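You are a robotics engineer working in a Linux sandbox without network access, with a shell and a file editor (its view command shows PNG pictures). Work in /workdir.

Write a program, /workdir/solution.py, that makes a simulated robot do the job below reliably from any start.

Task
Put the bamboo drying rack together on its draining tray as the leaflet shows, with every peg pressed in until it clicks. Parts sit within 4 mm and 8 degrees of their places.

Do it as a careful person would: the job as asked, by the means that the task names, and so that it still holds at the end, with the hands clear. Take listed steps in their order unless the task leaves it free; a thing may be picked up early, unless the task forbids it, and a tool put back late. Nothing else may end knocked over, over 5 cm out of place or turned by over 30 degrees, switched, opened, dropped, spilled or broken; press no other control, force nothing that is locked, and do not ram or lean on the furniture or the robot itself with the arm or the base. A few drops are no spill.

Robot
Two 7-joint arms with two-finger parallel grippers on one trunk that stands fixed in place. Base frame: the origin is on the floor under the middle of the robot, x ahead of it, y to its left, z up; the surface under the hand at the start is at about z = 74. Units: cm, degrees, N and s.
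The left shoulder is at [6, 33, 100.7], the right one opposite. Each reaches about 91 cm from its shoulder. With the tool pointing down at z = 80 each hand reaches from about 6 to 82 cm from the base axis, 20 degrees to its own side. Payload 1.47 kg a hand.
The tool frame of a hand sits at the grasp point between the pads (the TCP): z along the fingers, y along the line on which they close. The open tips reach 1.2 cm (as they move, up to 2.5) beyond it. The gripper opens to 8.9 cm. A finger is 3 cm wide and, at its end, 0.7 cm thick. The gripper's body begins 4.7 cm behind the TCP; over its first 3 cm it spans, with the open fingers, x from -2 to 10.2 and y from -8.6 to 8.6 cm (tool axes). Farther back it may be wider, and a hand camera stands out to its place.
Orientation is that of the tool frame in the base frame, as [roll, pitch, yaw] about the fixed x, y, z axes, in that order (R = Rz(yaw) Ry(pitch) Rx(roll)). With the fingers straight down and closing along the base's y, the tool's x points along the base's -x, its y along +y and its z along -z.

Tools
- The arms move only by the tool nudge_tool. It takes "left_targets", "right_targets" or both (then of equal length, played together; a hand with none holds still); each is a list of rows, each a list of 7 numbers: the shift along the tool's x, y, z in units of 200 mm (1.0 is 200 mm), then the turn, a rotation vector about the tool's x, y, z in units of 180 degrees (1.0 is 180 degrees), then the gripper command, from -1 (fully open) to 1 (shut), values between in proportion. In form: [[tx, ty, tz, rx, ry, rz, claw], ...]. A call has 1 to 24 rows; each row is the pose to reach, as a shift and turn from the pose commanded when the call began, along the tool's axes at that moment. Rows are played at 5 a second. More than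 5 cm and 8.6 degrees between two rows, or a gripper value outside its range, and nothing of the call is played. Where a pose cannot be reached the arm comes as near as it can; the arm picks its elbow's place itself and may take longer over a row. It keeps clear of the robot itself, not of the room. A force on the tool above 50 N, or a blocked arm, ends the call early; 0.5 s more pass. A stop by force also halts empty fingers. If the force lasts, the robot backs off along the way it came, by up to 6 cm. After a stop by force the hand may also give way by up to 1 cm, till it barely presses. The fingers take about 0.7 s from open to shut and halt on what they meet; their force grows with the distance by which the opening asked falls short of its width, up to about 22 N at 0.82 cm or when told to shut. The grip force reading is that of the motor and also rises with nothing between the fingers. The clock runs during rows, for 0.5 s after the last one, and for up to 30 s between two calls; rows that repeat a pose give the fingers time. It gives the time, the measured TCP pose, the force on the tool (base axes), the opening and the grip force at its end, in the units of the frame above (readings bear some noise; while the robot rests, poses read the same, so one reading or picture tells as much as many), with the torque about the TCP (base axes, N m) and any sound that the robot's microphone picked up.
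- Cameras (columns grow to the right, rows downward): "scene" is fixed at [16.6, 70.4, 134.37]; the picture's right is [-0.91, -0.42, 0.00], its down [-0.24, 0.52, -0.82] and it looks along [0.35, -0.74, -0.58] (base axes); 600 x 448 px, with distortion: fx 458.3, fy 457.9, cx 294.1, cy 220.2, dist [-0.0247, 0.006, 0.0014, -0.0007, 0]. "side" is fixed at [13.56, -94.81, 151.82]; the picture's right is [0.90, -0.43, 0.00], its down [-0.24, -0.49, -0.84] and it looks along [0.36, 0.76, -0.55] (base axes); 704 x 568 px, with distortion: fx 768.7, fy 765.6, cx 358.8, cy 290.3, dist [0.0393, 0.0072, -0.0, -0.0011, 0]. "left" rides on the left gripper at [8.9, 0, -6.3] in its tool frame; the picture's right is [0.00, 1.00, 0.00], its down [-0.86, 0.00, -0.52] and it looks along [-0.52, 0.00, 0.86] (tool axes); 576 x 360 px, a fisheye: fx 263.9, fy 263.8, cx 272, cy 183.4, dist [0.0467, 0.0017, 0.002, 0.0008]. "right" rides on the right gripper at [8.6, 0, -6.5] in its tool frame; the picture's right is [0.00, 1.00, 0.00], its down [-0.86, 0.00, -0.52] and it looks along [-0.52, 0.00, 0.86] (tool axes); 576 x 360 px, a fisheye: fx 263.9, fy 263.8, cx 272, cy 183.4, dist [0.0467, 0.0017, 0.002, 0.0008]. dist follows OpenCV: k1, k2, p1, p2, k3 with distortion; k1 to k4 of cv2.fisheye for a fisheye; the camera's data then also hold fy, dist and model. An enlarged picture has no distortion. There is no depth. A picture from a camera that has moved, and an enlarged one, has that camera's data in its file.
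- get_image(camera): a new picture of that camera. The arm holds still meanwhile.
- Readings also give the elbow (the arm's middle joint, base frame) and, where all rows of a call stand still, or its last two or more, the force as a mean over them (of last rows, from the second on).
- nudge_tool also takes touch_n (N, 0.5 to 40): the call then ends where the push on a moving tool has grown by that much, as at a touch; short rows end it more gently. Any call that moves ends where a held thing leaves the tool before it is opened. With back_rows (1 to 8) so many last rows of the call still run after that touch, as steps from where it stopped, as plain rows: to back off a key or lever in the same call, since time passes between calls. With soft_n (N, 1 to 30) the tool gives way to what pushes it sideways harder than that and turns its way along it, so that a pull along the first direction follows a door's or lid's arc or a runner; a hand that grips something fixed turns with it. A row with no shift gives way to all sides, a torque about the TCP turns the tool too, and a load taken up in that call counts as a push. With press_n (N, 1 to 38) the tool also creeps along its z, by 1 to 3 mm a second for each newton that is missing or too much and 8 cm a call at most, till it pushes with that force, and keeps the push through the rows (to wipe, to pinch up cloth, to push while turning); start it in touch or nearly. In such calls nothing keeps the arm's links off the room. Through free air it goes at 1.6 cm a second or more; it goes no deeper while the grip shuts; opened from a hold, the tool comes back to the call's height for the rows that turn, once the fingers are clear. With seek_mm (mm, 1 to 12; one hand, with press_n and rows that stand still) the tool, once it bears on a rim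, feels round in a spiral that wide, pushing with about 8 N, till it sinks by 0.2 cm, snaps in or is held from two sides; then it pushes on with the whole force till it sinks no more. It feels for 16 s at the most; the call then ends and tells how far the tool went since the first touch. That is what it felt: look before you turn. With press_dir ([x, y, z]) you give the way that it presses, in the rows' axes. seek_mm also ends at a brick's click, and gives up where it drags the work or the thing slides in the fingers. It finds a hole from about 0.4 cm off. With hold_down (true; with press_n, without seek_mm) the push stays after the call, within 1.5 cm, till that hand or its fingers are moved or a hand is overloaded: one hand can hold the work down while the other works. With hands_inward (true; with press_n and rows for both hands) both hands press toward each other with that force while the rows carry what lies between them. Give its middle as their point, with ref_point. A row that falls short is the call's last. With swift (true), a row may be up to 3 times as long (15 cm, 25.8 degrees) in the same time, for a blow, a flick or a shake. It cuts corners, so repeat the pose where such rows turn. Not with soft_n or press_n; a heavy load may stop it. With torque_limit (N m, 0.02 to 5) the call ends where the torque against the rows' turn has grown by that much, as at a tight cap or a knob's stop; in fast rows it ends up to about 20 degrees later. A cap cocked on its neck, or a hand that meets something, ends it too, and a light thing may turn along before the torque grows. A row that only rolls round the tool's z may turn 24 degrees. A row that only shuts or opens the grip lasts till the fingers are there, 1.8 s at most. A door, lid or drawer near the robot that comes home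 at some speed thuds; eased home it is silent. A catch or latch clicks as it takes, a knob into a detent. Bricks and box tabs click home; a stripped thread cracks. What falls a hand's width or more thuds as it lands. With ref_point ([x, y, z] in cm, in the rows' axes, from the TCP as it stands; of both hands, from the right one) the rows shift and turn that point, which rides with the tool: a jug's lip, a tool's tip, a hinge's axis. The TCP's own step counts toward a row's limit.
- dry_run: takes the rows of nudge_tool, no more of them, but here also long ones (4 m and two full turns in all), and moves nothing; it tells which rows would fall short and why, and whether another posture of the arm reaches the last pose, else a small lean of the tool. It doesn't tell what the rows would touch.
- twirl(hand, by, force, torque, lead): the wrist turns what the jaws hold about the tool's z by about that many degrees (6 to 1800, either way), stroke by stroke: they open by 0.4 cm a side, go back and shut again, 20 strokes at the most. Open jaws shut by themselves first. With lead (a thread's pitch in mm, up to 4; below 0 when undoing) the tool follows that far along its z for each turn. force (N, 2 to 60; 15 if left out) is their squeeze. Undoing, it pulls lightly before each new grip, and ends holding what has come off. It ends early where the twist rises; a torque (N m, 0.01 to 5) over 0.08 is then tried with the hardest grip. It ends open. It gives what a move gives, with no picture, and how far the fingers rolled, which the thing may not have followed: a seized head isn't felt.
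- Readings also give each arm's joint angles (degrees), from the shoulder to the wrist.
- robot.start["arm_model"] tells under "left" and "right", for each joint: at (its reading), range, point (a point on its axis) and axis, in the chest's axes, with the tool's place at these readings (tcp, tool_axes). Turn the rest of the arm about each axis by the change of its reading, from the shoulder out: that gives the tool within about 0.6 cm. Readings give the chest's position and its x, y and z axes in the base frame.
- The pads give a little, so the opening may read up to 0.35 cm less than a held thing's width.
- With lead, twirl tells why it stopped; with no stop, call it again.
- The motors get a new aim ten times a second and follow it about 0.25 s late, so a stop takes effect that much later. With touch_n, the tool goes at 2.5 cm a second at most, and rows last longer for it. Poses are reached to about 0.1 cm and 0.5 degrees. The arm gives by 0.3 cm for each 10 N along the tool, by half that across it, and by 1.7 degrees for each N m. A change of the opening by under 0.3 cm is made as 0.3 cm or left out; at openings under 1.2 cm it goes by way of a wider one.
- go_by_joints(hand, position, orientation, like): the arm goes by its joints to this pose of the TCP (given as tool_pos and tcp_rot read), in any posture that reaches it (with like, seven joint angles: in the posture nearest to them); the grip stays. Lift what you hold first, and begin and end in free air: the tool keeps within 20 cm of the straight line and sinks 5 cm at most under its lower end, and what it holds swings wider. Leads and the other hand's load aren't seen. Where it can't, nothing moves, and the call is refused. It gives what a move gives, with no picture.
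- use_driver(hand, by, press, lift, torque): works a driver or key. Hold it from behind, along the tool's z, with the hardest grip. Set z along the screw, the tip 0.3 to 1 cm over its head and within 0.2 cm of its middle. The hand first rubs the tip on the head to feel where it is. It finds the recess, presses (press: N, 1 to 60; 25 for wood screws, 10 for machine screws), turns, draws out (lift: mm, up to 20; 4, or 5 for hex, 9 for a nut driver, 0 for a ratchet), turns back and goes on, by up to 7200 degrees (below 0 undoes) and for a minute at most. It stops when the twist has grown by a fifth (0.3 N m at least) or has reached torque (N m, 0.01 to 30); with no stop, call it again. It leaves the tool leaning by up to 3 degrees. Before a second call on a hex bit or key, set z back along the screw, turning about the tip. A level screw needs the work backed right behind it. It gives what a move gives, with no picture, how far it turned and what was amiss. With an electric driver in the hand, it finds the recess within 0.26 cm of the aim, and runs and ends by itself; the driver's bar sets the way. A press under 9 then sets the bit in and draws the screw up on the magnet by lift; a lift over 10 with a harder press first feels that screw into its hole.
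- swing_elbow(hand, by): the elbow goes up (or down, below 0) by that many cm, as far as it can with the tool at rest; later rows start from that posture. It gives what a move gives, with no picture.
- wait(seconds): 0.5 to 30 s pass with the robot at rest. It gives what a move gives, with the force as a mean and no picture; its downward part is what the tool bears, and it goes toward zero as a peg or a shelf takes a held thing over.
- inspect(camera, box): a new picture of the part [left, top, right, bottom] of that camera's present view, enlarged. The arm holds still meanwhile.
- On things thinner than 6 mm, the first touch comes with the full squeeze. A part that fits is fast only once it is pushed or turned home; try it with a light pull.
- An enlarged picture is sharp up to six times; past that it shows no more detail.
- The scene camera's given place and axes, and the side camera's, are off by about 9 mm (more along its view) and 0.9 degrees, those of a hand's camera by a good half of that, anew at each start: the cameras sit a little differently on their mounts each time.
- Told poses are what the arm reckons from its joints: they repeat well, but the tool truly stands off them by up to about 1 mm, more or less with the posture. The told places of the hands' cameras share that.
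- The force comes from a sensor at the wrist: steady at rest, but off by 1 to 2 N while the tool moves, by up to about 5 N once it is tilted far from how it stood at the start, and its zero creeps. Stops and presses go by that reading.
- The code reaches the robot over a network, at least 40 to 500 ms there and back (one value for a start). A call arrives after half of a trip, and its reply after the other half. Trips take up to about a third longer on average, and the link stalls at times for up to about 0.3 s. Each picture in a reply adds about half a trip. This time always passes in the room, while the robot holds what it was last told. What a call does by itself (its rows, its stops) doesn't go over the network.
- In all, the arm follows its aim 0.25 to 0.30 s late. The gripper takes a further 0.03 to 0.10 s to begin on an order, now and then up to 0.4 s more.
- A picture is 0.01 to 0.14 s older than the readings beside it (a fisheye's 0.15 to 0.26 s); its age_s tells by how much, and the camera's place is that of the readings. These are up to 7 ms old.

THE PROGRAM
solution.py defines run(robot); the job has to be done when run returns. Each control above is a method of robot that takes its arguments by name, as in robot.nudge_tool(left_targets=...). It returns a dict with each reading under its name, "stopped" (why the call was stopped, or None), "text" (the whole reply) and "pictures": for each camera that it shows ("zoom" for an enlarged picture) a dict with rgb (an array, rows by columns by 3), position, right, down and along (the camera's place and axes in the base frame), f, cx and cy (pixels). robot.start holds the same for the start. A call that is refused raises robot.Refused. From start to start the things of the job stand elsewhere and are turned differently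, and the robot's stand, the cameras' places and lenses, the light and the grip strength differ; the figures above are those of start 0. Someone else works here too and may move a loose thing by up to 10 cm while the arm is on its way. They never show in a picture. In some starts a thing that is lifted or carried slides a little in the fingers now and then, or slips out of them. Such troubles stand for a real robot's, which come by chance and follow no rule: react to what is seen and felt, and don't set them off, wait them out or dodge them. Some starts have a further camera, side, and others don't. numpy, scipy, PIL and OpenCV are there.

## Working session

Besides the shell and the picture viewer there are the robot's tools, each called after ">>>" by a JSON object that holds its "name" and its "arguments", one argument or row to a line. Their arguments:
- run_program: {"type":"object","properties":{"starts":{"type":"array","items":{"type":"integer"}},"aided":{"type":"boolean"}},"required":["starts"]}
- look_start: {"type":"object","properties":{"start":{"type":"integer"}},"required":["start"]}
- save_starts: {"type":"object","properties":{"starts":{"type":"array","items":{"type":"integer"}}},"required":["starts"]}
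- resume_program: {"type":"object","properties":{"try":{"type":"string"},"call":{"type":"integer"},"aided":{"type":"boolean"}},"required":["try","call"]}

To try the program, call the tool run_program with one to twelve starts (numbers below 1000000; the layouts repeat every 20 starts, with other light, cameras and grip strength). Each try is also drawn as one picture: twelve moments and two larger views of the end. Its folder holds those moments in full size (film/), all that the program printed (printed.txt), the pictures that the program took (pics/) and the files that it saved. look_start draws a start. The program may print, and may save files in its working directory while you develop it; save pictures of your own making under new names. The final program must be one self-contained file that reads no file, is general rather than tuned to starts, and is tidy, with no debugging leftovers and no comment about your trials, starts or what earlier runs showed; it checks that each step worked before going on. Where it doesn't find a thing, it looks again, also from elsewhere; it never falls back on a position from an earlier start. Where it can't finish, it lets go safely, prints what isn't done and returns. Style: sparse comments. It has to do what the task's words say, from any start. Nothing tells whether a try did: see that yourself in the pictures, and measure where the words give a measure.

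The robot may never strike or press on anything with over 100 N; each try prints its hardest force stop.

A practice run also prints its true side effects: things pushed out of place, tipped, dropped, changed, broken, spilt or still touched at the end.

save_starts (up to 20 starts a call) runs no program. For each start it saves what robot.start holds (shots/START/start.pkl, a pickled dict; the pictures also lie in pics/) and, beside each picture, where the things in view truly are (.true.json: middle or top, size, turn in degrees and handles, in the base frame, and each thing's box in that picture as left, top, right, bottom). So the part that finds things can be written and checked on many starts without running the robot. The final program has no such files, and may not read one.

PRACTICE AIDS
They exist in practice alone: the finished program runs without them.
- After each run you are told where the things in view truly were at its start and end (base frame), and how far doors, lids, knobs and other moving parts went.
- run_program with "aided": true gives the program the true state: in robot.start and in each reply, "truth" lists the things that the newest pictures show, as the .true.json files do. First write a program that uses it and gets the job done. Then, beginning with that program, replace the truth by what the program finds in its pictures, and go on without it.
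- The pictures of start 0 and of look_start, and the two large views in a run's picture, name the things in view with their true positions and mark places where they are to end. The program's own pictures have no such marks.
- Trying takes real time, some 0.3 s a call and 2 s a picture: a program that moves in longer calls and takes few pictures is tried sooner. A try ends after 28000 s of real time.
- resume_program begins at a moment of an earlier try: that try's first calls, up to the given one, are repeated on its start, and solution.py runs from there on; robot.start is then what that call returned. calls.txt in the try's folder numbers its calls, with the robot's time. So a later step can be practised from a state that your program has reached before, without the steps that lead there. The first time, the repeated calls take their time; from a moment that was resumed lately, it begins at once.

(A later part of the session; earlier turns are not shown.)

```bash
cd /workdir && cat dev/f_job.py
```

```text
# ---------------------------------------------------------------- the job

# Where to feel for a hole, in the tool's axes; along the pads a peg's place is less certain than across them.
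HOPS = sorted((np.array([i + j % 2 / 2, 0.87 * j]) * 0.18 for i in range(-5, 6) for j in range(-3, 4)),
              key=lambda hop: np.hypot((hop[0] - 0.07) / 1.6, hop[1]))[:43]


def around(place, reach):
    return [(c - reach, c + reach) for c in place[:2]]


class Job:
    def __init__(self, robot):
        self.robot = robot
        self.arms = [Arm(robot, "left"), Arm(robot, "right")]
        self.scene = Scene()
        self.busy = None

    def use(self, arm):
        if self.busy not in (None, arm):
            self.busy.park()
        self.busy = arm

    def other(self, arm):
        return self.arms[arm is self.arms[0]]

    def check_load(self, arm):
        if arm.load and arm.width < 0.6:
            self.scene.lose(arm.load)
            arm.load = None
            raise Trouble("the part slipped out")

    def travel(self, arm, goal):
        """Goes to the goal, only as high as is needed to clear everything on the way."""
        load = arm.load
        points = skins(self.scene.things, load)
        boxes = hand_boxes(arm.width if load else arm.opening)
        level = max(goal[2, 3], arm.aim[2, 3] if load else TABLE + 15)
        for z in np.arange(level, level + 20, 1.5):
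            goals = [at_height(arm.aim, max(z, arm.aim[2, 3])), at_height(goal, z), goal]
            steps = [step for step in arm.route(goals[:2], 2.0) if step[2, 3] > z - 0.01]
            if all(distance_to(points, step, boxes) > 1.2
                   and not (load and distance_to(points, step @ load.offset, load.shape.boxes) < 1.2) for step in steps):
                break
        goals = [g for g, before in zip(goals, [arm.aim] + goals) if max(gap(g, before)) > 0.01] or [goal]
        arrived = arm.move(*goals, stride=2.5 if load else 4.0)
        self.check_load(arm)
        if not arrived:
            raise Trouble("the arm did not get there")

    # -------- looking

    def look_from(self, arm, eye, target, heading):
        self.use(arm)
        arm.move(arm.looking(eye, target, heading))
        return arm.look()

    def first_sight(self, arm):
        """A view that shows the tray, before it is known how this hand's camera sits on its mount."""
        for x, y, heading in ((46, 14, 25), (54, 4, 60), (50, -4, 25), (52, 22, 90)):
            arm.camera.gains = None
            view = self.look_from(arm, (x, y * arm.sign, TABLE + 35), (x + 10, (y - 4) * arm.sign, TABLE),
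                                  heading * arm.sign)
            if self.scene.find_tray([view], ((40, 86), (-24, 24))):
                return view
        raise Trouble("the tray is not to be seen")

    def calibrate(self, arm):
        """Looks at the tray from all sides and learns from it how the camera sits on the hand."""
        views = [self.first_sight(arm)]
        tray = self.scene.tray
        for eye, target, heading in (((-4, 3, 34), (-4, 15, 0), 95), ((2, 10, 32), (-2, 10, 0), 165),
                                     ((-6, 29, 32), (-4, 11, 0), 255)):
            fit_mount(views, tray)
            eye, target = tray.place + np.array([eye, target]) * (1, arm.sign, 1)
            views.append(self.look_from(arm, eye, target, heading * arm.sign))
        fit_mount(views, tray)
        return views

    def survey(self):
        scene = self.scene
        for arm in self.arms:
            arm.park()
        right, left = (self.calibrate(arm) for arm in self.arms[::-1])
        scene.find_leaflet(left + right)
        x, y, _ = scene.tray.place
        sides = [(left, ((x - 30, x + 26), (y - 20, y + 42))), (right, ((x - 30, x + 26), (y - 42, y + 20)))]
        for shape in (PEG, CUP, SHELF, RAIL, SLAT):
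            for views, area in sides[::-1] if shape.round else sides:
                if scene.lacking(shape):
                    scene.find_upright(views, shape, area)
            if scene.lacking(shape):
                scene.leads[shape] = scene.tray.place
        scene.homes = [Thing(thing.shape, thing.pose) for thing in scene.parts]
        scene.locate_block()

    def observe(self, arm, earlier=()):
        """Takes a picture and brings the things near the hand up to date."""
        scene, view = self.scene, arm.look()
        self.check_load(arm)
        views = [*earlier, view]
        if np.linalg.norm(scene.tray.place - view.eye) < NEAR:
            if scene.track_rack(views):
                scene.leads.pop(TRAY, None)
            else:
                scene.leads[TRAY] = scene.tray.place
        for thing in scene.loose:
            thing.share = scene.track(views, thing) if np.linalg.norm(thing.place - view.eye) < NEAR else None
        if arm.load:
            arm.load.share = scene.track_load(view, arm)
        return view

    def views_of(self, target):
        """Views of the target from several sides, all by one hand."""
        target = np.array([*target[:2], TABLE])
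        arm = min(self.arms, key=lambda a: np.linalg.norm(a.shoulder - target) - 6 * (a is self.busy))
        points, views = skins(self.scene.things), []
        back = unit((arm.shoulder - target) * (1, 1, 0))
        for heading in heading_of(back) + np.array([0, 110, -110, 55, -55]):
            side = flat(0, 0, 0, heading)[:3, 0]
            tools = [arm.looking(target + 25 * UP - 7 * side + pull * back, target + 7 * side, heading)
                     for pull in range(0, 25, 5)]
            tools = [tool for tool in tools if strain(arm, [tool]) < 5 and clearance(points, tool, OPEN) > 2.5]
            if tools and len(views) < 4:
                self.use(arm)
                arm.opening = OPEN
                with contextlib.suppress(Trouble):
                    self.travel(arm, tools[0])
                views.append(self.observe(arm, views))
        return views

    def seek(self, shape, target):
        """Looks for what is lacking of this shape near the target; tells whether all of it was found."""
        scene, area, views = self.scene, around(target, 17), self.views_of(target)
        if len(views) < 2:
            return False
        if shape is TRAY:
            return scene.track_rack(views) or scene.find_tray(views, area)
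        scene.find_upright(views, shape, area)
        if scene.lacking(shape):
            scene.find_fallen(views, shape, area)
        return not scene.lacking(shape)

    def recover(self):
        """Looks for the things that are not where they were: there first, then all over the table."""
        scene = self.scene
        for _ in range(len(KIT) + 1):
            if not scene.leads:
                break
            shape = TRAY if TRAY in scene.leads else next(iter(scene.leads))
            elsewhere = [scene.tray.place + (x, y, 0) for x in (-12, 10) for y in (-26, 0, 26)]
            lead = scene.leads[shape]
            targets = [lead] + sorted(elsewhere, key=lambda place: np.linalg.norm(place - lead))
            if not any(self.seek(shape, target) for target in targets) and shape is TRAY:
                raise Trouble("the tray is not to be seen")
            scene.leads.pop(shape, None)
        scene.locate_block()

    # -------- taking and leaving

    def miss(self, thing, why):
        if thing.offset is None:
            self.scene.lose(thing)
        raise Trouble(why)

    def take(self, thing, hold):
        """Closes the hand on the part, after a near look at it."""
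        scene, arm, before = self.scene, hold.arm, thing.pose
        arm.opening = OPEN
        self.travel(arm, backed_off(hold.tool, 8))
        view = self.observe(arm)
        if thing.offset is not None:
            _, thing.pose = scene.trial([view], thing, before, (0.3, 0.3, 0.3, 1, 1, 1), reaches=WIDE)
            scene.note('observe', Thing(thing.shape, before), thing, _, 0)
        elif thing.shape is PEG and thing.share and thing in scene.parts:
            scene.right_way_up([view], thing, thing.share)
        distance, angle = gap(thing.pose, before)
        if thing not in scene.parts or distance > 1 or angle > 8:
            raise Trouble("the part is not where it was")
        tool = thing.pose @ inv(before) @ hold.tool
        arm.opening = hold.opening
        # Beside a lying peg the fingertips feel their way down to what it lies on.
        deeper = 0.8 * (thing.shape is PEG and hold.grasp.face == 1 and thing.offset is None)
        if arm.feel(backed_off(tool, 4), raised(tool, -deeper), force=6, stride=0.5):
            if gap(arm.pose, tool)[0] > max(0.3, deeper + 0.1):
                self.miss(thing, "the fingers met something")
            if deeper:
                thing.pose = raised(thing.pose, arm.pose[2, 3] - tool[2, 3] + 0.3)
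                arm.move(raised(arm.aim, 0.15))
        arm.grip(0)
        if abs(arm.width - hold.grasp.width) > 0.4:
            arm.grip(hold.opening)
            self.miss(thing, "the fingers did not close on the part")
        # The pads centre the part and square it; along them it stays where it was.
        offset = inv(hold.grasp.tool)
        offset[[0, 2], 3] = apply(inv(arm.pose), thing.place)[[0, 2]]
        return offset

    def pick(self, thing, hold):
        arm = hold.arm
        self.use(arm)
        thing.failures[arm] += 3
        thing.offset, arm.load = self.take(thing, hold), thing
        thing.origin = thing.pose
        view = self.observe(arm)
        if not thing.shape.round and self.scene.held_amiss(view, thing):
            self.release(arm, hold.opening)
            self.miss(thing, "the part is not in the fingers as it should be")
        thing.failures[arm] -= 3

    def release(self, arm, opening, back=8):
        thing, arm.load = arm.load, None
        arm.grip(opening)
        arm.move(backed_off(arm.aim, 4), stride=2)
        arm.opening = OPEN
        arm.move(backed_off(arm.aim, back - 4), stride=1.5)
        thing.offset = None

    def hand_over(self, giver, face, goals):
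        """Passes the part to the other hand, which takes it from that face."""
        scene, taker, thing = self.scene, self.other(giver), giver.load
        x, y, _ = scene.tray.place
        plan = plan_handover(giver, taker, face, goals, scene.things, (x - 16, y / 2))
        if plan is None:
            raise Trouble("the part can't be handed over")
        tool, hold = plan
        variant = inv(tool @ thing.offset) @ hold.pose
        self.travel(giver, tool)
        self.observe(giver)
        thing.pose = hold.pose = thing.pose @ variant
        scene.obstacles[Hand] = Thing(Hand(giver.width), giver.pose)
        try:
            offset = self.take(thing, hold)
        except Trouble:
            taker.grip(hold.opening)
            taker.move(backed_off(taker.aim, 8))
            taker.park()
            raise
        finally:
            del scene.obstacles[Hand]
        self.release(giver, giver.width + 2)
        giver.park()
        thing.offset, taker.load, self.busy = offset, thing, taker
        self.observe(taker)
        return taker

    def turn_up(self, arm, face, goals):
        """Passes a part that is held from that face from hand to hand; gives the arm that holds it from the top."""
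        thing = arm.load
        if face == 0:
            return arm
        if face == 2:
            return self.hand_over(self.hand_over(arm, 1, goals), 0, goals)
        arm = self.hand_over(arm, 0, goals)
        if thing.shape is CUP:  # which end is the open one shows only when it stands upright
            self.travel(arm, raised(swung(thing.pose, UP, thing.place), 3) @ inv(thing.offset))
            self.observe(arm)
            if thing.share < 0.5:
                thing.offset = thing.offset @ face_turn(CUP, 2)
                return self.turn_up(arm, 2, goals)
        return arm

    def hold_at(self, arm, poses):
        """The best way for the loaded hand to bring its part to one of these poses."""
        grasp = Grasp(inv(arm.load.offset), 0, arm.width + 0.1)
        return best_hold(arm, grasp, poses, skins(self.scene.things, arm.load))

    def set_down(self, arm):
        """Puts the part where one like it lay, or else lowers it where it is."""
        scene, thing = self.scene, arm.load
        spots = [Thing(thing.shape, thing.origin)] + [home for home in scene.homes if home.shape is thing.shape]
        free = [spot.pose for spot in spots if not any(overlap(spot, t) for t in scene.things if t is not thing)]
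        hold = self.hold_at(arm, [variant for pose in free for variant in place_poses(thing.shape, pose)])
        tool = raised(arm.aim, TABLE - lowest(thing.pose, thing.shape.boxes))
        if hold:
            self.travel(arm, raised(hold.tool, 2.5))
            tool = hold.tool
        arm.feel(raised(tool, -0.3), force=4, stride=0.3)
        self.check_load(arm)
        self.release(arm, hold.opening if hold else arm.width + 1)
        thing.pose = laid_flat(thing.shape, thing.pose)
        self.observe(arm)

    # -------- seating

    def seat_bar(self, arm, tool, depth):
        """Lowers a bar into its place, rubbing it to and fro where it lands on an edge."""
        axis, last, part = 0, np.inf, tool @ arm.load.offset
        for span, leeway in ((0.4, 0.12), (0.4, 0.12), (0.45, 0.27), (0.6, 0.27), (0.6, 0.27), (None, 0.27)):
            arm.feel(raised(tool, -0.5), force=5, stride=0.15)
            self.check_load(arm)
            short = arm.pose[2, 3] - tool[2, 3]
            self.scene.note('short', short)
            if short < leeway or short > depth + 0.5 or span is None:
                return short < leeway
            axis, last = int(short > 0.6) if short < last - 0.15 else 1 - axis, short
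            sweep = span * np.sin(np.linspace(0, 2 * np.pi, 21))
            arm.play([shifted(tool, step * part[:3, axis] + (short - 0.3) * UP) for step in sweep], touch_n=15)

    def seat_cup(self, arm, tool, depth):
        for last in (False, True):
            arm.feel(at_height(arm.aim, tool[2, 3] - 0.6), force=4, stride=0.4)
            self.check_load(arm)
            self.scene.note('short', arm.pose[2, 3] - tool[2, 3])
            inside = arm.pose[2, 3] - tool[2, 3] < depth - 1.2
            if inside or last:
                return inside
            arm.feel_round()

    def press(self, arm, spot, limit):
        """Presses down till a peg clicks or stands firm against this force; tells whether it bore the push."""
        top, bears = arm.pose[2, 3], True
        for _ in range(16):
            # Under load the arm sags sideways, which would cant the peg; a held peg shows where its hole is.
            aside = spot[:2, 3] - arm.pose[:2, 3]
            if arm.load:
                aside += np.clip(arm.push[:2] / 12 - aside, -0.3, 0.3)
            before, down = arm.pose[2, 3], 0.45 if np.linalg.norm(aside) < 0.25 else 0.15
            arm.play([shifted(arm.aim, [*aside, -down])] * 2)
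            self.check_load(arm)
            sunk = top - arm.pose[2, 3]
            bears = sunk < 0.45 or arm.push[2] > 2.5
            firm = arm.push[2] > limit and before - arm.pose[2, 3] < 0.2 * down
            if arm.clicked or firm or not bears or sunk > TENON + 0.3:
                break
        self.scene.note('pressed', arm.clicked, top - arm.pose[2, 3], arm.push, arm.pose[:2, 3] - spot[:2, 3])
        arm.move(arm.pose)
        return bears

    def press_in(self, arm, spot, tool):
        """Presses on a peg that seems to have found its hole; tells whether it went in."""
        level = arm.pose[2, 3]
        for over, limit in ((spot, 11), (tool, 15), (tool, 15)):
            bears = self.press(arm, over, limit)
            sunk = level - arm.pose[2, 3]
            if arm.clicked or not bears or not 0.14 < sunk < TENON:
                break
        self.scene.note('ended', (arm.pose[:3, 3] - tool[:3, 3]) @ flat(0, 0, 0, yaw_of(tool))[:3, :2], arm.push, yaw_of(tool))
        if sunk > TENON and not arm.clicked:
            raise Trouble("the peg gives way in the fingers")
        return arm.clicked or (bears and sunk > 0.2)

    def seat_peg(self, arm, tool, depth):
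        """Touches down here and there till the peg finds its hole, and presses it in; tells whether it is in."""
        arm.clicked, arm.idle_force = False, arm.force
        axes, rim = flat(0, 0, 0, yaw_of(tool))[:3, :2], tool[2, 3] + depth
        spots, levels, passed, misses = [shifted(tool, axes @ hop) for hop in HOPS], [], None, 0
        while spots:  # dragged over the wood or pressed on it, the peg would pivot between the pads
            spot = spots.pop(0)
            if levels:
                rim = max(levels[-3:])
                clear = max(rim, tool[2, 3] + depth) + 0.45
                arm.move(at_height(arm.aim, clear), at_height(spot, clear), stride=0.5)
            touched = arm.feel(raised(spot, -0.5), force=3.5, stride=0.25)
            self.check_load(arm)
            level = arm.pose[2, 3]
            self.scene.note('short', level - tool[2, 3], (spot[:3, 3] - tool[:3, 3]) @ axes, (arm.pose[:3, 3] - tool[:3, 3]) @ axes)
            if passed is not None and 0.13 < level - levels[-1] < 0.6:  # so the last touch was in the hole
                spots.insert(0, passed)
            levels.append(level)
            passed = spot
            if touched and 0.085 < rim - level < 0.6:
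                if self.press_in(arm, spot, tool):
                    return True
                passed, misses = None, misses + 1
                if misses == 4:
                    raise Trouble("the peg stands askew in the fingers")
        return False

    def press_top(self, arm, peg, slot):
        """Presses a peg that stands in its hole home with the shut fingertips."""
        top, seated_top = (apply(pose, UP * PEG.size[2] / 2) for pose in (peg.pose, self.scene.goal(slot)))
        hold = plan_poke([arm] if arm else self.arms, spins(frame(top)), skins(self.scene.things, peg))
        if hold is None:
            raise Trouble("no hand reaches the peg's top")
        arm, home, firm = hold.arm, shifted(hold.tool, seated_top - top), False
        self.use(arm)
        arm.grip(0)
        self.travel(arm, raised(hold.tool, 3))
        arm.clicked, arm.idle_force = False, arm.force
        if arm.feel(raised(hold.tool, -1), force=3.5, stride=0.25):
            firm = self.press(arm, home, 30) and abs(arm.pose[2, 3] - home[2, 3]) < 0.2
        arm.move(raised(arm.aim, 2.5))
        arm.opening = OPEN
        arm.move(backed_off(arm.aim, 3), stride=1)
        if not arm.clicked and not firm:
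            self.miss(peg, "the peg did not go home")

    def place(self, arm, slot):
        scene, thing = self.scene, arm.load
        hover = slot.depth + (7 if thing.shape is RAIL else 2)
        seat = {PEG: self.seat_peg, CUP: self.seat_cup}.get(thing.shape, self.seat_bar)
        for _ in range(4):
            goal = scene.goal(slot)
            hold = self.hold_at(arm, place_poses(thing.shape, goal))
            if hold is None:
                raise Trouble("this hand can't bring the part to its place")
            self.travel(arm, raised(hold.tool, hover))
            view = self.observe(arm)
            if TRAY in scene.leads:
                raise Trouble("the tray is not where it was")
            tool = scene.goal(slot, view) @ inv(goal) @ hold.pose @ inv(thing.offset)
            distance, angle = gap(tool, hold.tool)
            if distance > 1 or angle > 4:
                continue
            arm.move(raised(tool, slot.depth + 0.8), stride=2)
            if seat(arm, tool, slot.depth):
                break
            arm.move(at_height(arm.pose, tool[2, 3] + slot.depth + 1.5), stride=1)
        else:
            raise Trouble("the part does not go in")
        self.release(arm, hold.opening, 12 if thing.shape is RAIL else 8)
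        if thing.shape is PEG:
            if not arm.clicked:
                thing.pose = raised(goal, 0.4)
                self.press_top(arm, thing, slot)
            return scene.seat(slot, thing)
        view = arm.look()
        scene.track_rack([view])
        scene.verify([view], slot, thing)
        if thing in scene.loose:  # one picture tells little about height
            views = self.views_of(thing.place)
            if thing in scene.loose:
                scene.verify(views, slot, thing)
        if not slot.thing:
            raise Trouble("the part does not sit right")

    def drag(self, thing, hold, by):
        """Shifts a lying part over the table with the shut fingertips."""
        arm, before = hold.arm, thing.pose
        self.use(arm)
        arm.opening = OPEN
        self.travel(arm, backed_off(hold.tool, 8))
        self.observe(arm)
        if not thing.share or thing not in self.scene.parts:
            raise Trouble("the part is not where it was")
        tool, pushed = thing.pose @ inv(before) @ hold.tool, is_pushed(thing, by)
        arm.grip(0)
        touched = arm.feel(backed_off(tool, 3), raised(tool, 0 if pushed else -0.5), force=4, stride=0.3)
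        if touched == pushed or arm.pose[2, 3] > tool[2, 3] + 1:
            self.miss(thing, "the fingers did not find the part")
        start = arm.pose
        if pushed:
            arm.feel(shifted(start, by), force=8, stride=0.5)
        else:
            arm.wipe(by)
        moved = (arm.pose - start)[:3, 3] * (1, 1, 0)
        thing.pose = shifted(thing.pose, moved - 0.5 * pushed * unit(by))
        arm.move(backed_off(shifted(arm.aim, -0.3 * pushed * unit(by)), 4), stride=1)
        arm.opening = OPEN
        arm.move(backed_off(arm.aim, 4), stride=1.5)
        self.observe(arm)

    def bring_within_reach(self, shelf, goals):
        """Draws a shelf that lies too far out toward the robot."""
        scene = self.scene
        way = min(((arm.shoulder - shelf.place) * (1, 1, 0) for arm in self.arms), key=np.linalg.norm)
        if np.linalg.norm(way) > 70 and not plan_pick(self.arms, shelf, goals, scene.things, 8):
            by = 6 * unit(way)
            if hold := plan_drag(self.arms, shelf, by, scene.things):
                self.drag(shelf, hold, by)
                self.recover()

    def make_room(self, parts):
        """Draws one of these parts away from what lies too near for the fingers; tells whether there was one."""
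        things, plans = self.scene.things, []
        for thing in parts:
            lies = thing.place[2] < TABLE + 2.5 and lowest(thing.pose, thing.shape.boxes) < TABLE + 0.25
            for won, by in ways_clear(thing, things, self.scene.homes) if lies else ():
                if hold := plan_drag(self.arms, thing, by, things):
                    plans.append((won - 0.1 * hold.cost, (thing, hold, by)))
                    break
        if plans:
            self.drag(*best_of(plans)[1])
        return bool(plans)

    def choose(self, slot, goals):
        """The part that is best taken for the slot, and the hold on it; one that lies in the slot comes first."""
        scene, best = self.scene, None
        parts = [thing for thing in scene.loose if thing.shape is slot.shape]
        parts = [thing for thing in parts if overlap(thing, Thing(slot.shape, goals[0][0]))] or parts
        for thing in sorted(parts, key=lambda thing: -thing.pose[2, 2]):
            hold = plan_pick(self.arms, thing, goals, scene.things, best[1].cost if best else 60)
            best = (thing, hold) if hold else best
        cramped = best is None or (slot.shape.round and best[1].cost > 9 and slot.tries < 5)
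        if cramped and self.make_room(parts):
            slot.tries -= 0.5
            raise Trouble("room had to be made first")
        if best:
            return best
        scene.leads[slot.shape] = scene.tray.place
        slot.tries += 2
        for thing in parts:
            scene.lose(thing)
        raise Trouble("no part for it can be gripped as it lies")

    def fill(self, slot):
        self.recover()
        goal = self.scene.goal(slot)
        goals = place_poses(slot.shape, goal)
        for thing in self.scene.loose if slot.shape is PEG else ():
            if thing.shape is PEG and gap(thing.pose, goal)[0] < 1.2 and thing.pose[2, 2] > 0.96:
                self.press_top(None, thing, slot)
                return self.scene.seat(slot, thing)
        for thing in self.scene.loose if slot.shape is SHELF else ():
            if thing.shape is SHELF:
                self.bring_within_reach(thing, goals)
        thing, hold = self.choose(slot, goals)
        self.pick(thing, hold)
        self.place(self.turn_up(hold.arm, hold.grasp.face, goals), slot)

    def withdraw(self):
        """After a step that failed: the hand is emptied and drawn back."""
        arm = self.busy
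        if arm is None:
            return
        for _ in range(2):
            with contextlib.suppress(Trouble):
                if arm.load:
                    self.set_down(arm)
        if arm.load:
            self.release(arm, arm.width + 1)
        height = arm.aim[2, 3] - TABLE
        if height < 14:
            arm.move(backed_off(arm.aim, min(6, 14 - height)), stride=2)

    def check_rack(self):
        """Looks the rack over; a part that does not sit in its place counts as loose or lost again."""
        views = self.views_of(self.scene.tray.place)
        for slot in self.scene.slots:
            thing, slot.thing = slot.thing, None
            if thing:
                self.scene.verify(views, slot, thing)

    def assemble(self):
        while slot := self.scene.next_slot():
            slot.tries += 1
            try:
                self.fill(slot)
            except Trouble:
                self.withdraw()
            if not self.scene.next_slot():
                self.check_rack()


def run(robot):
    job = Job(robot)
    try:
        job.survey()
        job.assemble()
    except Exception as trouble:
        print("Stopped:", trouble)
    finally:
        with contextlib.suppress(Trouble):
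            job.withdraw()
            job.use(None)
    undone = [slot.name for slot in job.scene.slots if not slot.thing]
    print("Not done: " + ", ".join(undone) if undone else "The rack is assembled.")
```

```bash
cd /workdir && cat tmp/t60.py; echo ------; cat tmp/gap.py; echo -----; cat tmp/ed.py; echo ----; diff tmp/dev_v8/e_plan.py dev/e_plan.py; diff tmp/dev_v8/f_job.py dev/f_job.py; for f in a_geom b_shapes c_vision d_arm; do diff tmp/dev_v8/$f.py dev/$f.py; done
```

```text
import pickle,time,types,sys
sys.path.insert(0,'/workdir')
from solution import *
start=pickle.load(open('shots/17/start.pkl','rb'))
robot=types.SimpleNamespace(start=start); arms=[Arm(robot,'left'),Arm(robot,'right')]
S=Scene(); S.tray=Thing(TRAY,flat(55.2,-8.7,74,-90))
S.obstacles={BLOCK:Thing(BLOCK,flat(43.1,-30.25,74,0)),LEAFLET:Thing(LEAFLET,flat(76,-5,74.55,-90)@frame(rotvec=(60,0,0)))}
for sl in S.slots[:-2]: t=Thing(sl.shape,np.eye(4)); S.parts.append(t); S.seat(sl,t)
S.parts.append(Thing(CUP,flat(38.7,-39.5,79)))
homes=[Thing(RAIL,flat(31.7,-2,75.6)),Thing(SHELF,flat(62.7,21.5,74.8)),S.parts[-1]]
for x,y,yaw in ((49.6,-25.4,2),(49.2,-23.45,0),(48,-24.5,12),(49.2,-23.9,2),(49.2,-24.5,0),(46,-24.5,0),(52,-23.5,-3),(57,-24.5,0),(41,-25.4,0)):
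    peg=Thing(PEG,flat(x,y,74.64,yaw)@frame(rotvec=(0,90,0))); things=S.things+[peg]
    t=time.time(); h=plan_pick(arms,peg,place_poses(PEG,S.goal(S.slots[-2])),things,60)
    W=ways_clear(peg,things,homes); t1=time.time()
    print((x,y),'pick',h and round(h.cost,1),[(round(float(w),2),np.round(b[:2],1).tolist()) for w,b in W[:5]],len(W),round(t1-t,1))
    for k,(w,b) in enumerate(W):
        h=plan_drag(arms,peg,b,things)
        if h: print('   drag',k,np.round(b,1),np.round(h.pose[:3,3],1),h.arm.side,round(h.cost,1),round(time.time()-t1,1)); break
------


# ---- test: the last peg is let fall into the gap between the block and the tray
_fill0 = Job.fill; _did = set()
def _fill3(self, slot):
    s = self.scene
    if slot.name not in _did:
        _did.add(slot.name)
        if slot.name == 'near peg of slat 4':
            thing, hold = self.choose(slot, place_poses(PEG, s.goal(slot))); self.pick(thing, hold); arm = hold.arm
            B = s.obstacles[BLOCK].pose; tx, ty, _ = s.tray.place
            x = (max(B[0, 3] - 8.7, tx - 9.5) + min(B[0, 3] + 8.7, tx + 9.5)) / 2
            y = (ty - 14.04 + B[1, 3] + (x - B[0, 3]) * B[1, 0] / B[0, 0] + 4) / 2
            say('FORCED at', _r((x, y)), 'gap', _r(2 * (ty - 14.04 - y)))
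            hs = [self.hold_at(arm, spins(flat(x, y, TABLE + 4.3, a) @ frame((-1.5, 0, 0), rotvec=(0, 28, 0)))) for a in (0, 180)]
            h = min(filter(None, hs), key=lambda h: h.cost)
            self.travel(arm, raised(h.tool, 4)); arm.move(h.tool, stride=1); self.release(arm, 2.6); thing.pose = flat(x, y, TABLE); s.lose(thing)
    return _fill0(self, slot)
Job.fill = _fill3
-----
def sub(f,a,b,n=1):
    s=open(f).read(); assert s.count(a)>=1,(f,a); assert n!=1 or s.count(a)==1,(f,a,s.count(a)); open(f,'w').write(s.replace(a,b))
A,B,C,D,E_,F,Z='dev/a_geom.py','dev/b_shapes.py','dev/c_vision.py','dev/d_arm.py','dev/e_plan.py','dev/f_job.py','dev/z_debug.py'
----
182c182
<         poses = [(spot, (lean / 12) ** 2) for spot, _ in spots]
---
>         poses = [(spot, cost + (lean / 12) ** 2) for spot, cost in spots]
186a187,195
> def long_axis(thing):
>     return thing.pose[:3, 2 if thing.shape.round else 0]
> 
> 
> def is_pushed(thing, by):
>     """Whether the fingers push the part to shift it this way; else they draw or roll it by its top."""
>     return thing.shape is SHELF or (thing.shape.round and abs(unit(by) @ long_axis(thing)) > 0.9)
> 
> 
188,193c197,206
<     """Where the shut fingers go to draw a lying part along: into the shelf's hole, or on top of any other."""
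<     spots = spins(frame(thing.place))
<     if thing.shape is not SHELF:
<         x, y, _ = thing.pose[:3, 2 if thing.shape.round else 0]
<         height = thing.shape.size[np.abs(thing.pose[2, :3]).argmax()]
<         top = flat(*(thing.place + UP * height / 2), np.degrees(np.arctan2(y, x)))
---
>     """Where the shut fingers go to shift a lying part: into the shelf's hole, behind a rod's end, or on top."""
>     axis, size = long_axis(thing), thing.shape.size
>     if thing.shape is SHELF:
>         spots = spins(frame(thing.place))
>     elif is_pushed(thing, by):
>         x, y, _ = thing.place - np.sign(axis @ by) * axis * size[2] / 2
>         spots = [(flat(x, y, TABLE + 0.3, heading_of(by)) @ flat(-2.1, aside, 0, yaw), 4 * abs(aside))
>                  for aside in np.arange(-0.8, 0.81, 0.2) for yaw in (0, 180)]
>     else:
>         top = flat(*(thing.place + UP * size[np.abs(thing.pose[2, :3]).argmax()] / 2), heading_of(axis))
195c208,209
<     return plan_poke(arms, spots, skins(things, thing))
---
>     points = skins(things, thing)
>     return plan_poke(arms, spots, np.vstack([points - part * by for part in np.linspace(0, 1, 7)]))
198,207c212,234
< def way_clear(thing, things):
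<     """The short shift over the table that gives the thing the most room and pushes no other, with the room won."""
<     points = skins(things, thing)
<     ways = [(0, None)]
<     for heading in range(0, 360, 15):
<         shifts = np.arange(0, 5.1, 0.5)[:, None] * flat(0, 0, 0, heading)[:3, 0]
<         rooms = [distance_to(points, shifted(thing.pose, by), thing.shape.boxes) for by in shifts]
<         ways += [(rooms[i] - rooms[0] - 0.1 * i, shifts[i])
<                  for i in range(4, len(shifts)) if min(rooms[:i]) > rooms[0] - 0.1]
<     return best_of(ways)
---
> def rooms_beside(points, thing, by):
>     """The room on the two sides of a lying part after this shift, the lesser first."""
>     left = (points - thing.place - by) @ np.cross(UP, long_axis(thing)) > 0
>     return np.sort([distance_to(points[side], shifted(thing.pose, by), thing.shape.boxes) for side in (left, ~left)])
> 
> 
> def ways_clear(thing, things, homes):
>     """Shifts that push nothing else and keep the part about where parts have lain, best first, with the room won."""
>     points, ways = skins(things, thing), []
>     places = np.array([t.place for t in (thing, *homes)])
>     low, high = places.min(0) - 2, places.max(0) + 2
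>     at_first = rooms_beside(points, thing, np.zeros(3))
>     turns = [*np.arange(-15, 15.1, 2.5), 90] if thing.shape.round else range(0, 180, 15)
>     for turn, sense in itertools.product(turns, (1, -1)):
>         stops = []
>         for length in np.arange(0.5, 12.1, 0.5):
>             by = sense * length * flat(0, 0, 0, heading_of(long_axis(thing)) + turn)[:3, 0]
>             rooms, end = rooms_beside(points, thing, by), thing.place + by
>             if rooms[0] < min(at_first[0] - 0.1, 0.2) or np.any((end < low) | (end > high)):
>                 break
>             stops.append(((rooms - at_first) @ (1, 0.6) - 0.05 * length, by))
>         ways.append(best_of(stops[3:]))
>     return sorted((way for way in ways if way[0] > 0.3), key=lambda way: -way[0])
339c366
<         ready = (slot for slot in self.slots if not slot.thing and slot not in covered and slot.tries < 7)
---
>         ready = (slot for slot in self.slots if not slot.thing and slot not in covered and slot.tries < 9)
121c121
<         for heading in np.degrees(np.arctan2(back[1], back[0])) + np.array([0, 110, -110, 55, -55]):
---
>         for heading in heading_of(back) + np.array([0, 110, -110, 55, -55]):
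431c431
<         """Draws a lying part over the table with the shut fingertips."""
---
>         """Shifts a lying part over the table with the shut fingertips."""
439c439
<         tool, hooked = thing.pose @ inv(before) @ hold.tool, thing.shape is SHELF
---
>         tool, pushed = thing.pose @ inv(before) @ hold.tool, is_pushed(thing, by)
441,442c441,442
<         touched = arm.feel(backed_off(tool, 3), raised(tool, 0 if hooked else -0.5), force=4, stride=0.3)
<         if touched == hooked or arm.pose[2, 3] > tool[2, 3] + 1:
---
>         touched = arm.feel(backed_off(tool, 3), raised(tool, 0 if pushed else -0.5), force=4, stride=0.3)
>         if touched == pushed or arm.pose[2, 3] > tool[2, 3] + 1:
445c445
<         if hooked:
---
>         if pushed:
450,451c450,451
<         thing.pose = shifted(thing.pose, moved - 0.5 * hooked * unit(by))
<         arm.move(backed_off(shifted(arm.aim, -0.3 * hooked * unit(by)), 4), stride=1)
---
>         thing.pose = shifted(thing.pose, moved - 0.5 * pushed * unit(by))
>         arm.move(backed_off(shifted(arm.aim, -0.3 * pushed * unit(by)), 4), stride=1)
461,462c461,463
<             if hold := plan_drag(self.arms, shelf, way, scene.things):
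<                 self.drag(shelf, hold, 6 * unit(way))
---
>             by = 6 * unit(way)
>             if hold := plan_drag(self.arms, shelf, by, scene.things):
>                 self.drag(shelf, hold, by)
470,472c471,474
<             won, by = way_clear(thing, things)
<             if lies and won > 0.3 and (hold := plan_drag(self.arms, thing, by, things)):
<                 plans.append((won - 0.1 * hold.cost, (thing, hold, by)))
---
>             for won, by in ways_clear(thing, things, self.scene.homes) if lies else ():
>                 if hold := plan_drag(self.arms, thing, by, things):
>                     plans.append((won - 0.1 * hold.cost, (thing, hold, by)))
>                     break
484a487,490
>         cramped = best is None or (slot.shape.round and best[1].cost > 9 and slot.tries < 5)
>         if cramped and self.make_room(parts):
>             slot.tries -= 0.5
>             raise Trouble("room had to be made first")
487,493c493,496
<         if self.make_room(parts):
<             slot.tries -= 0.5
<         else:
<             scene.leads[slot.shape] = scene.tray.place
<             slot.tries += 2
<             for thing in parts:
<                 scene.lose(thing)
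---
>         scene.leads[slot.shape] = scene.tray.place
>         slot.tries += 2
>         for thing in parts:
>             scene.lose(thing)
64a65,68
> def heading_of(way):
>     return np.degrees(np.arctan2(way[1], way[0]))
> 
> 
66c70
<     return np.degrees(np.arctan2(T[1, 0], T[0, 0]))
---
>     return heading_of(T[:, 0])
```

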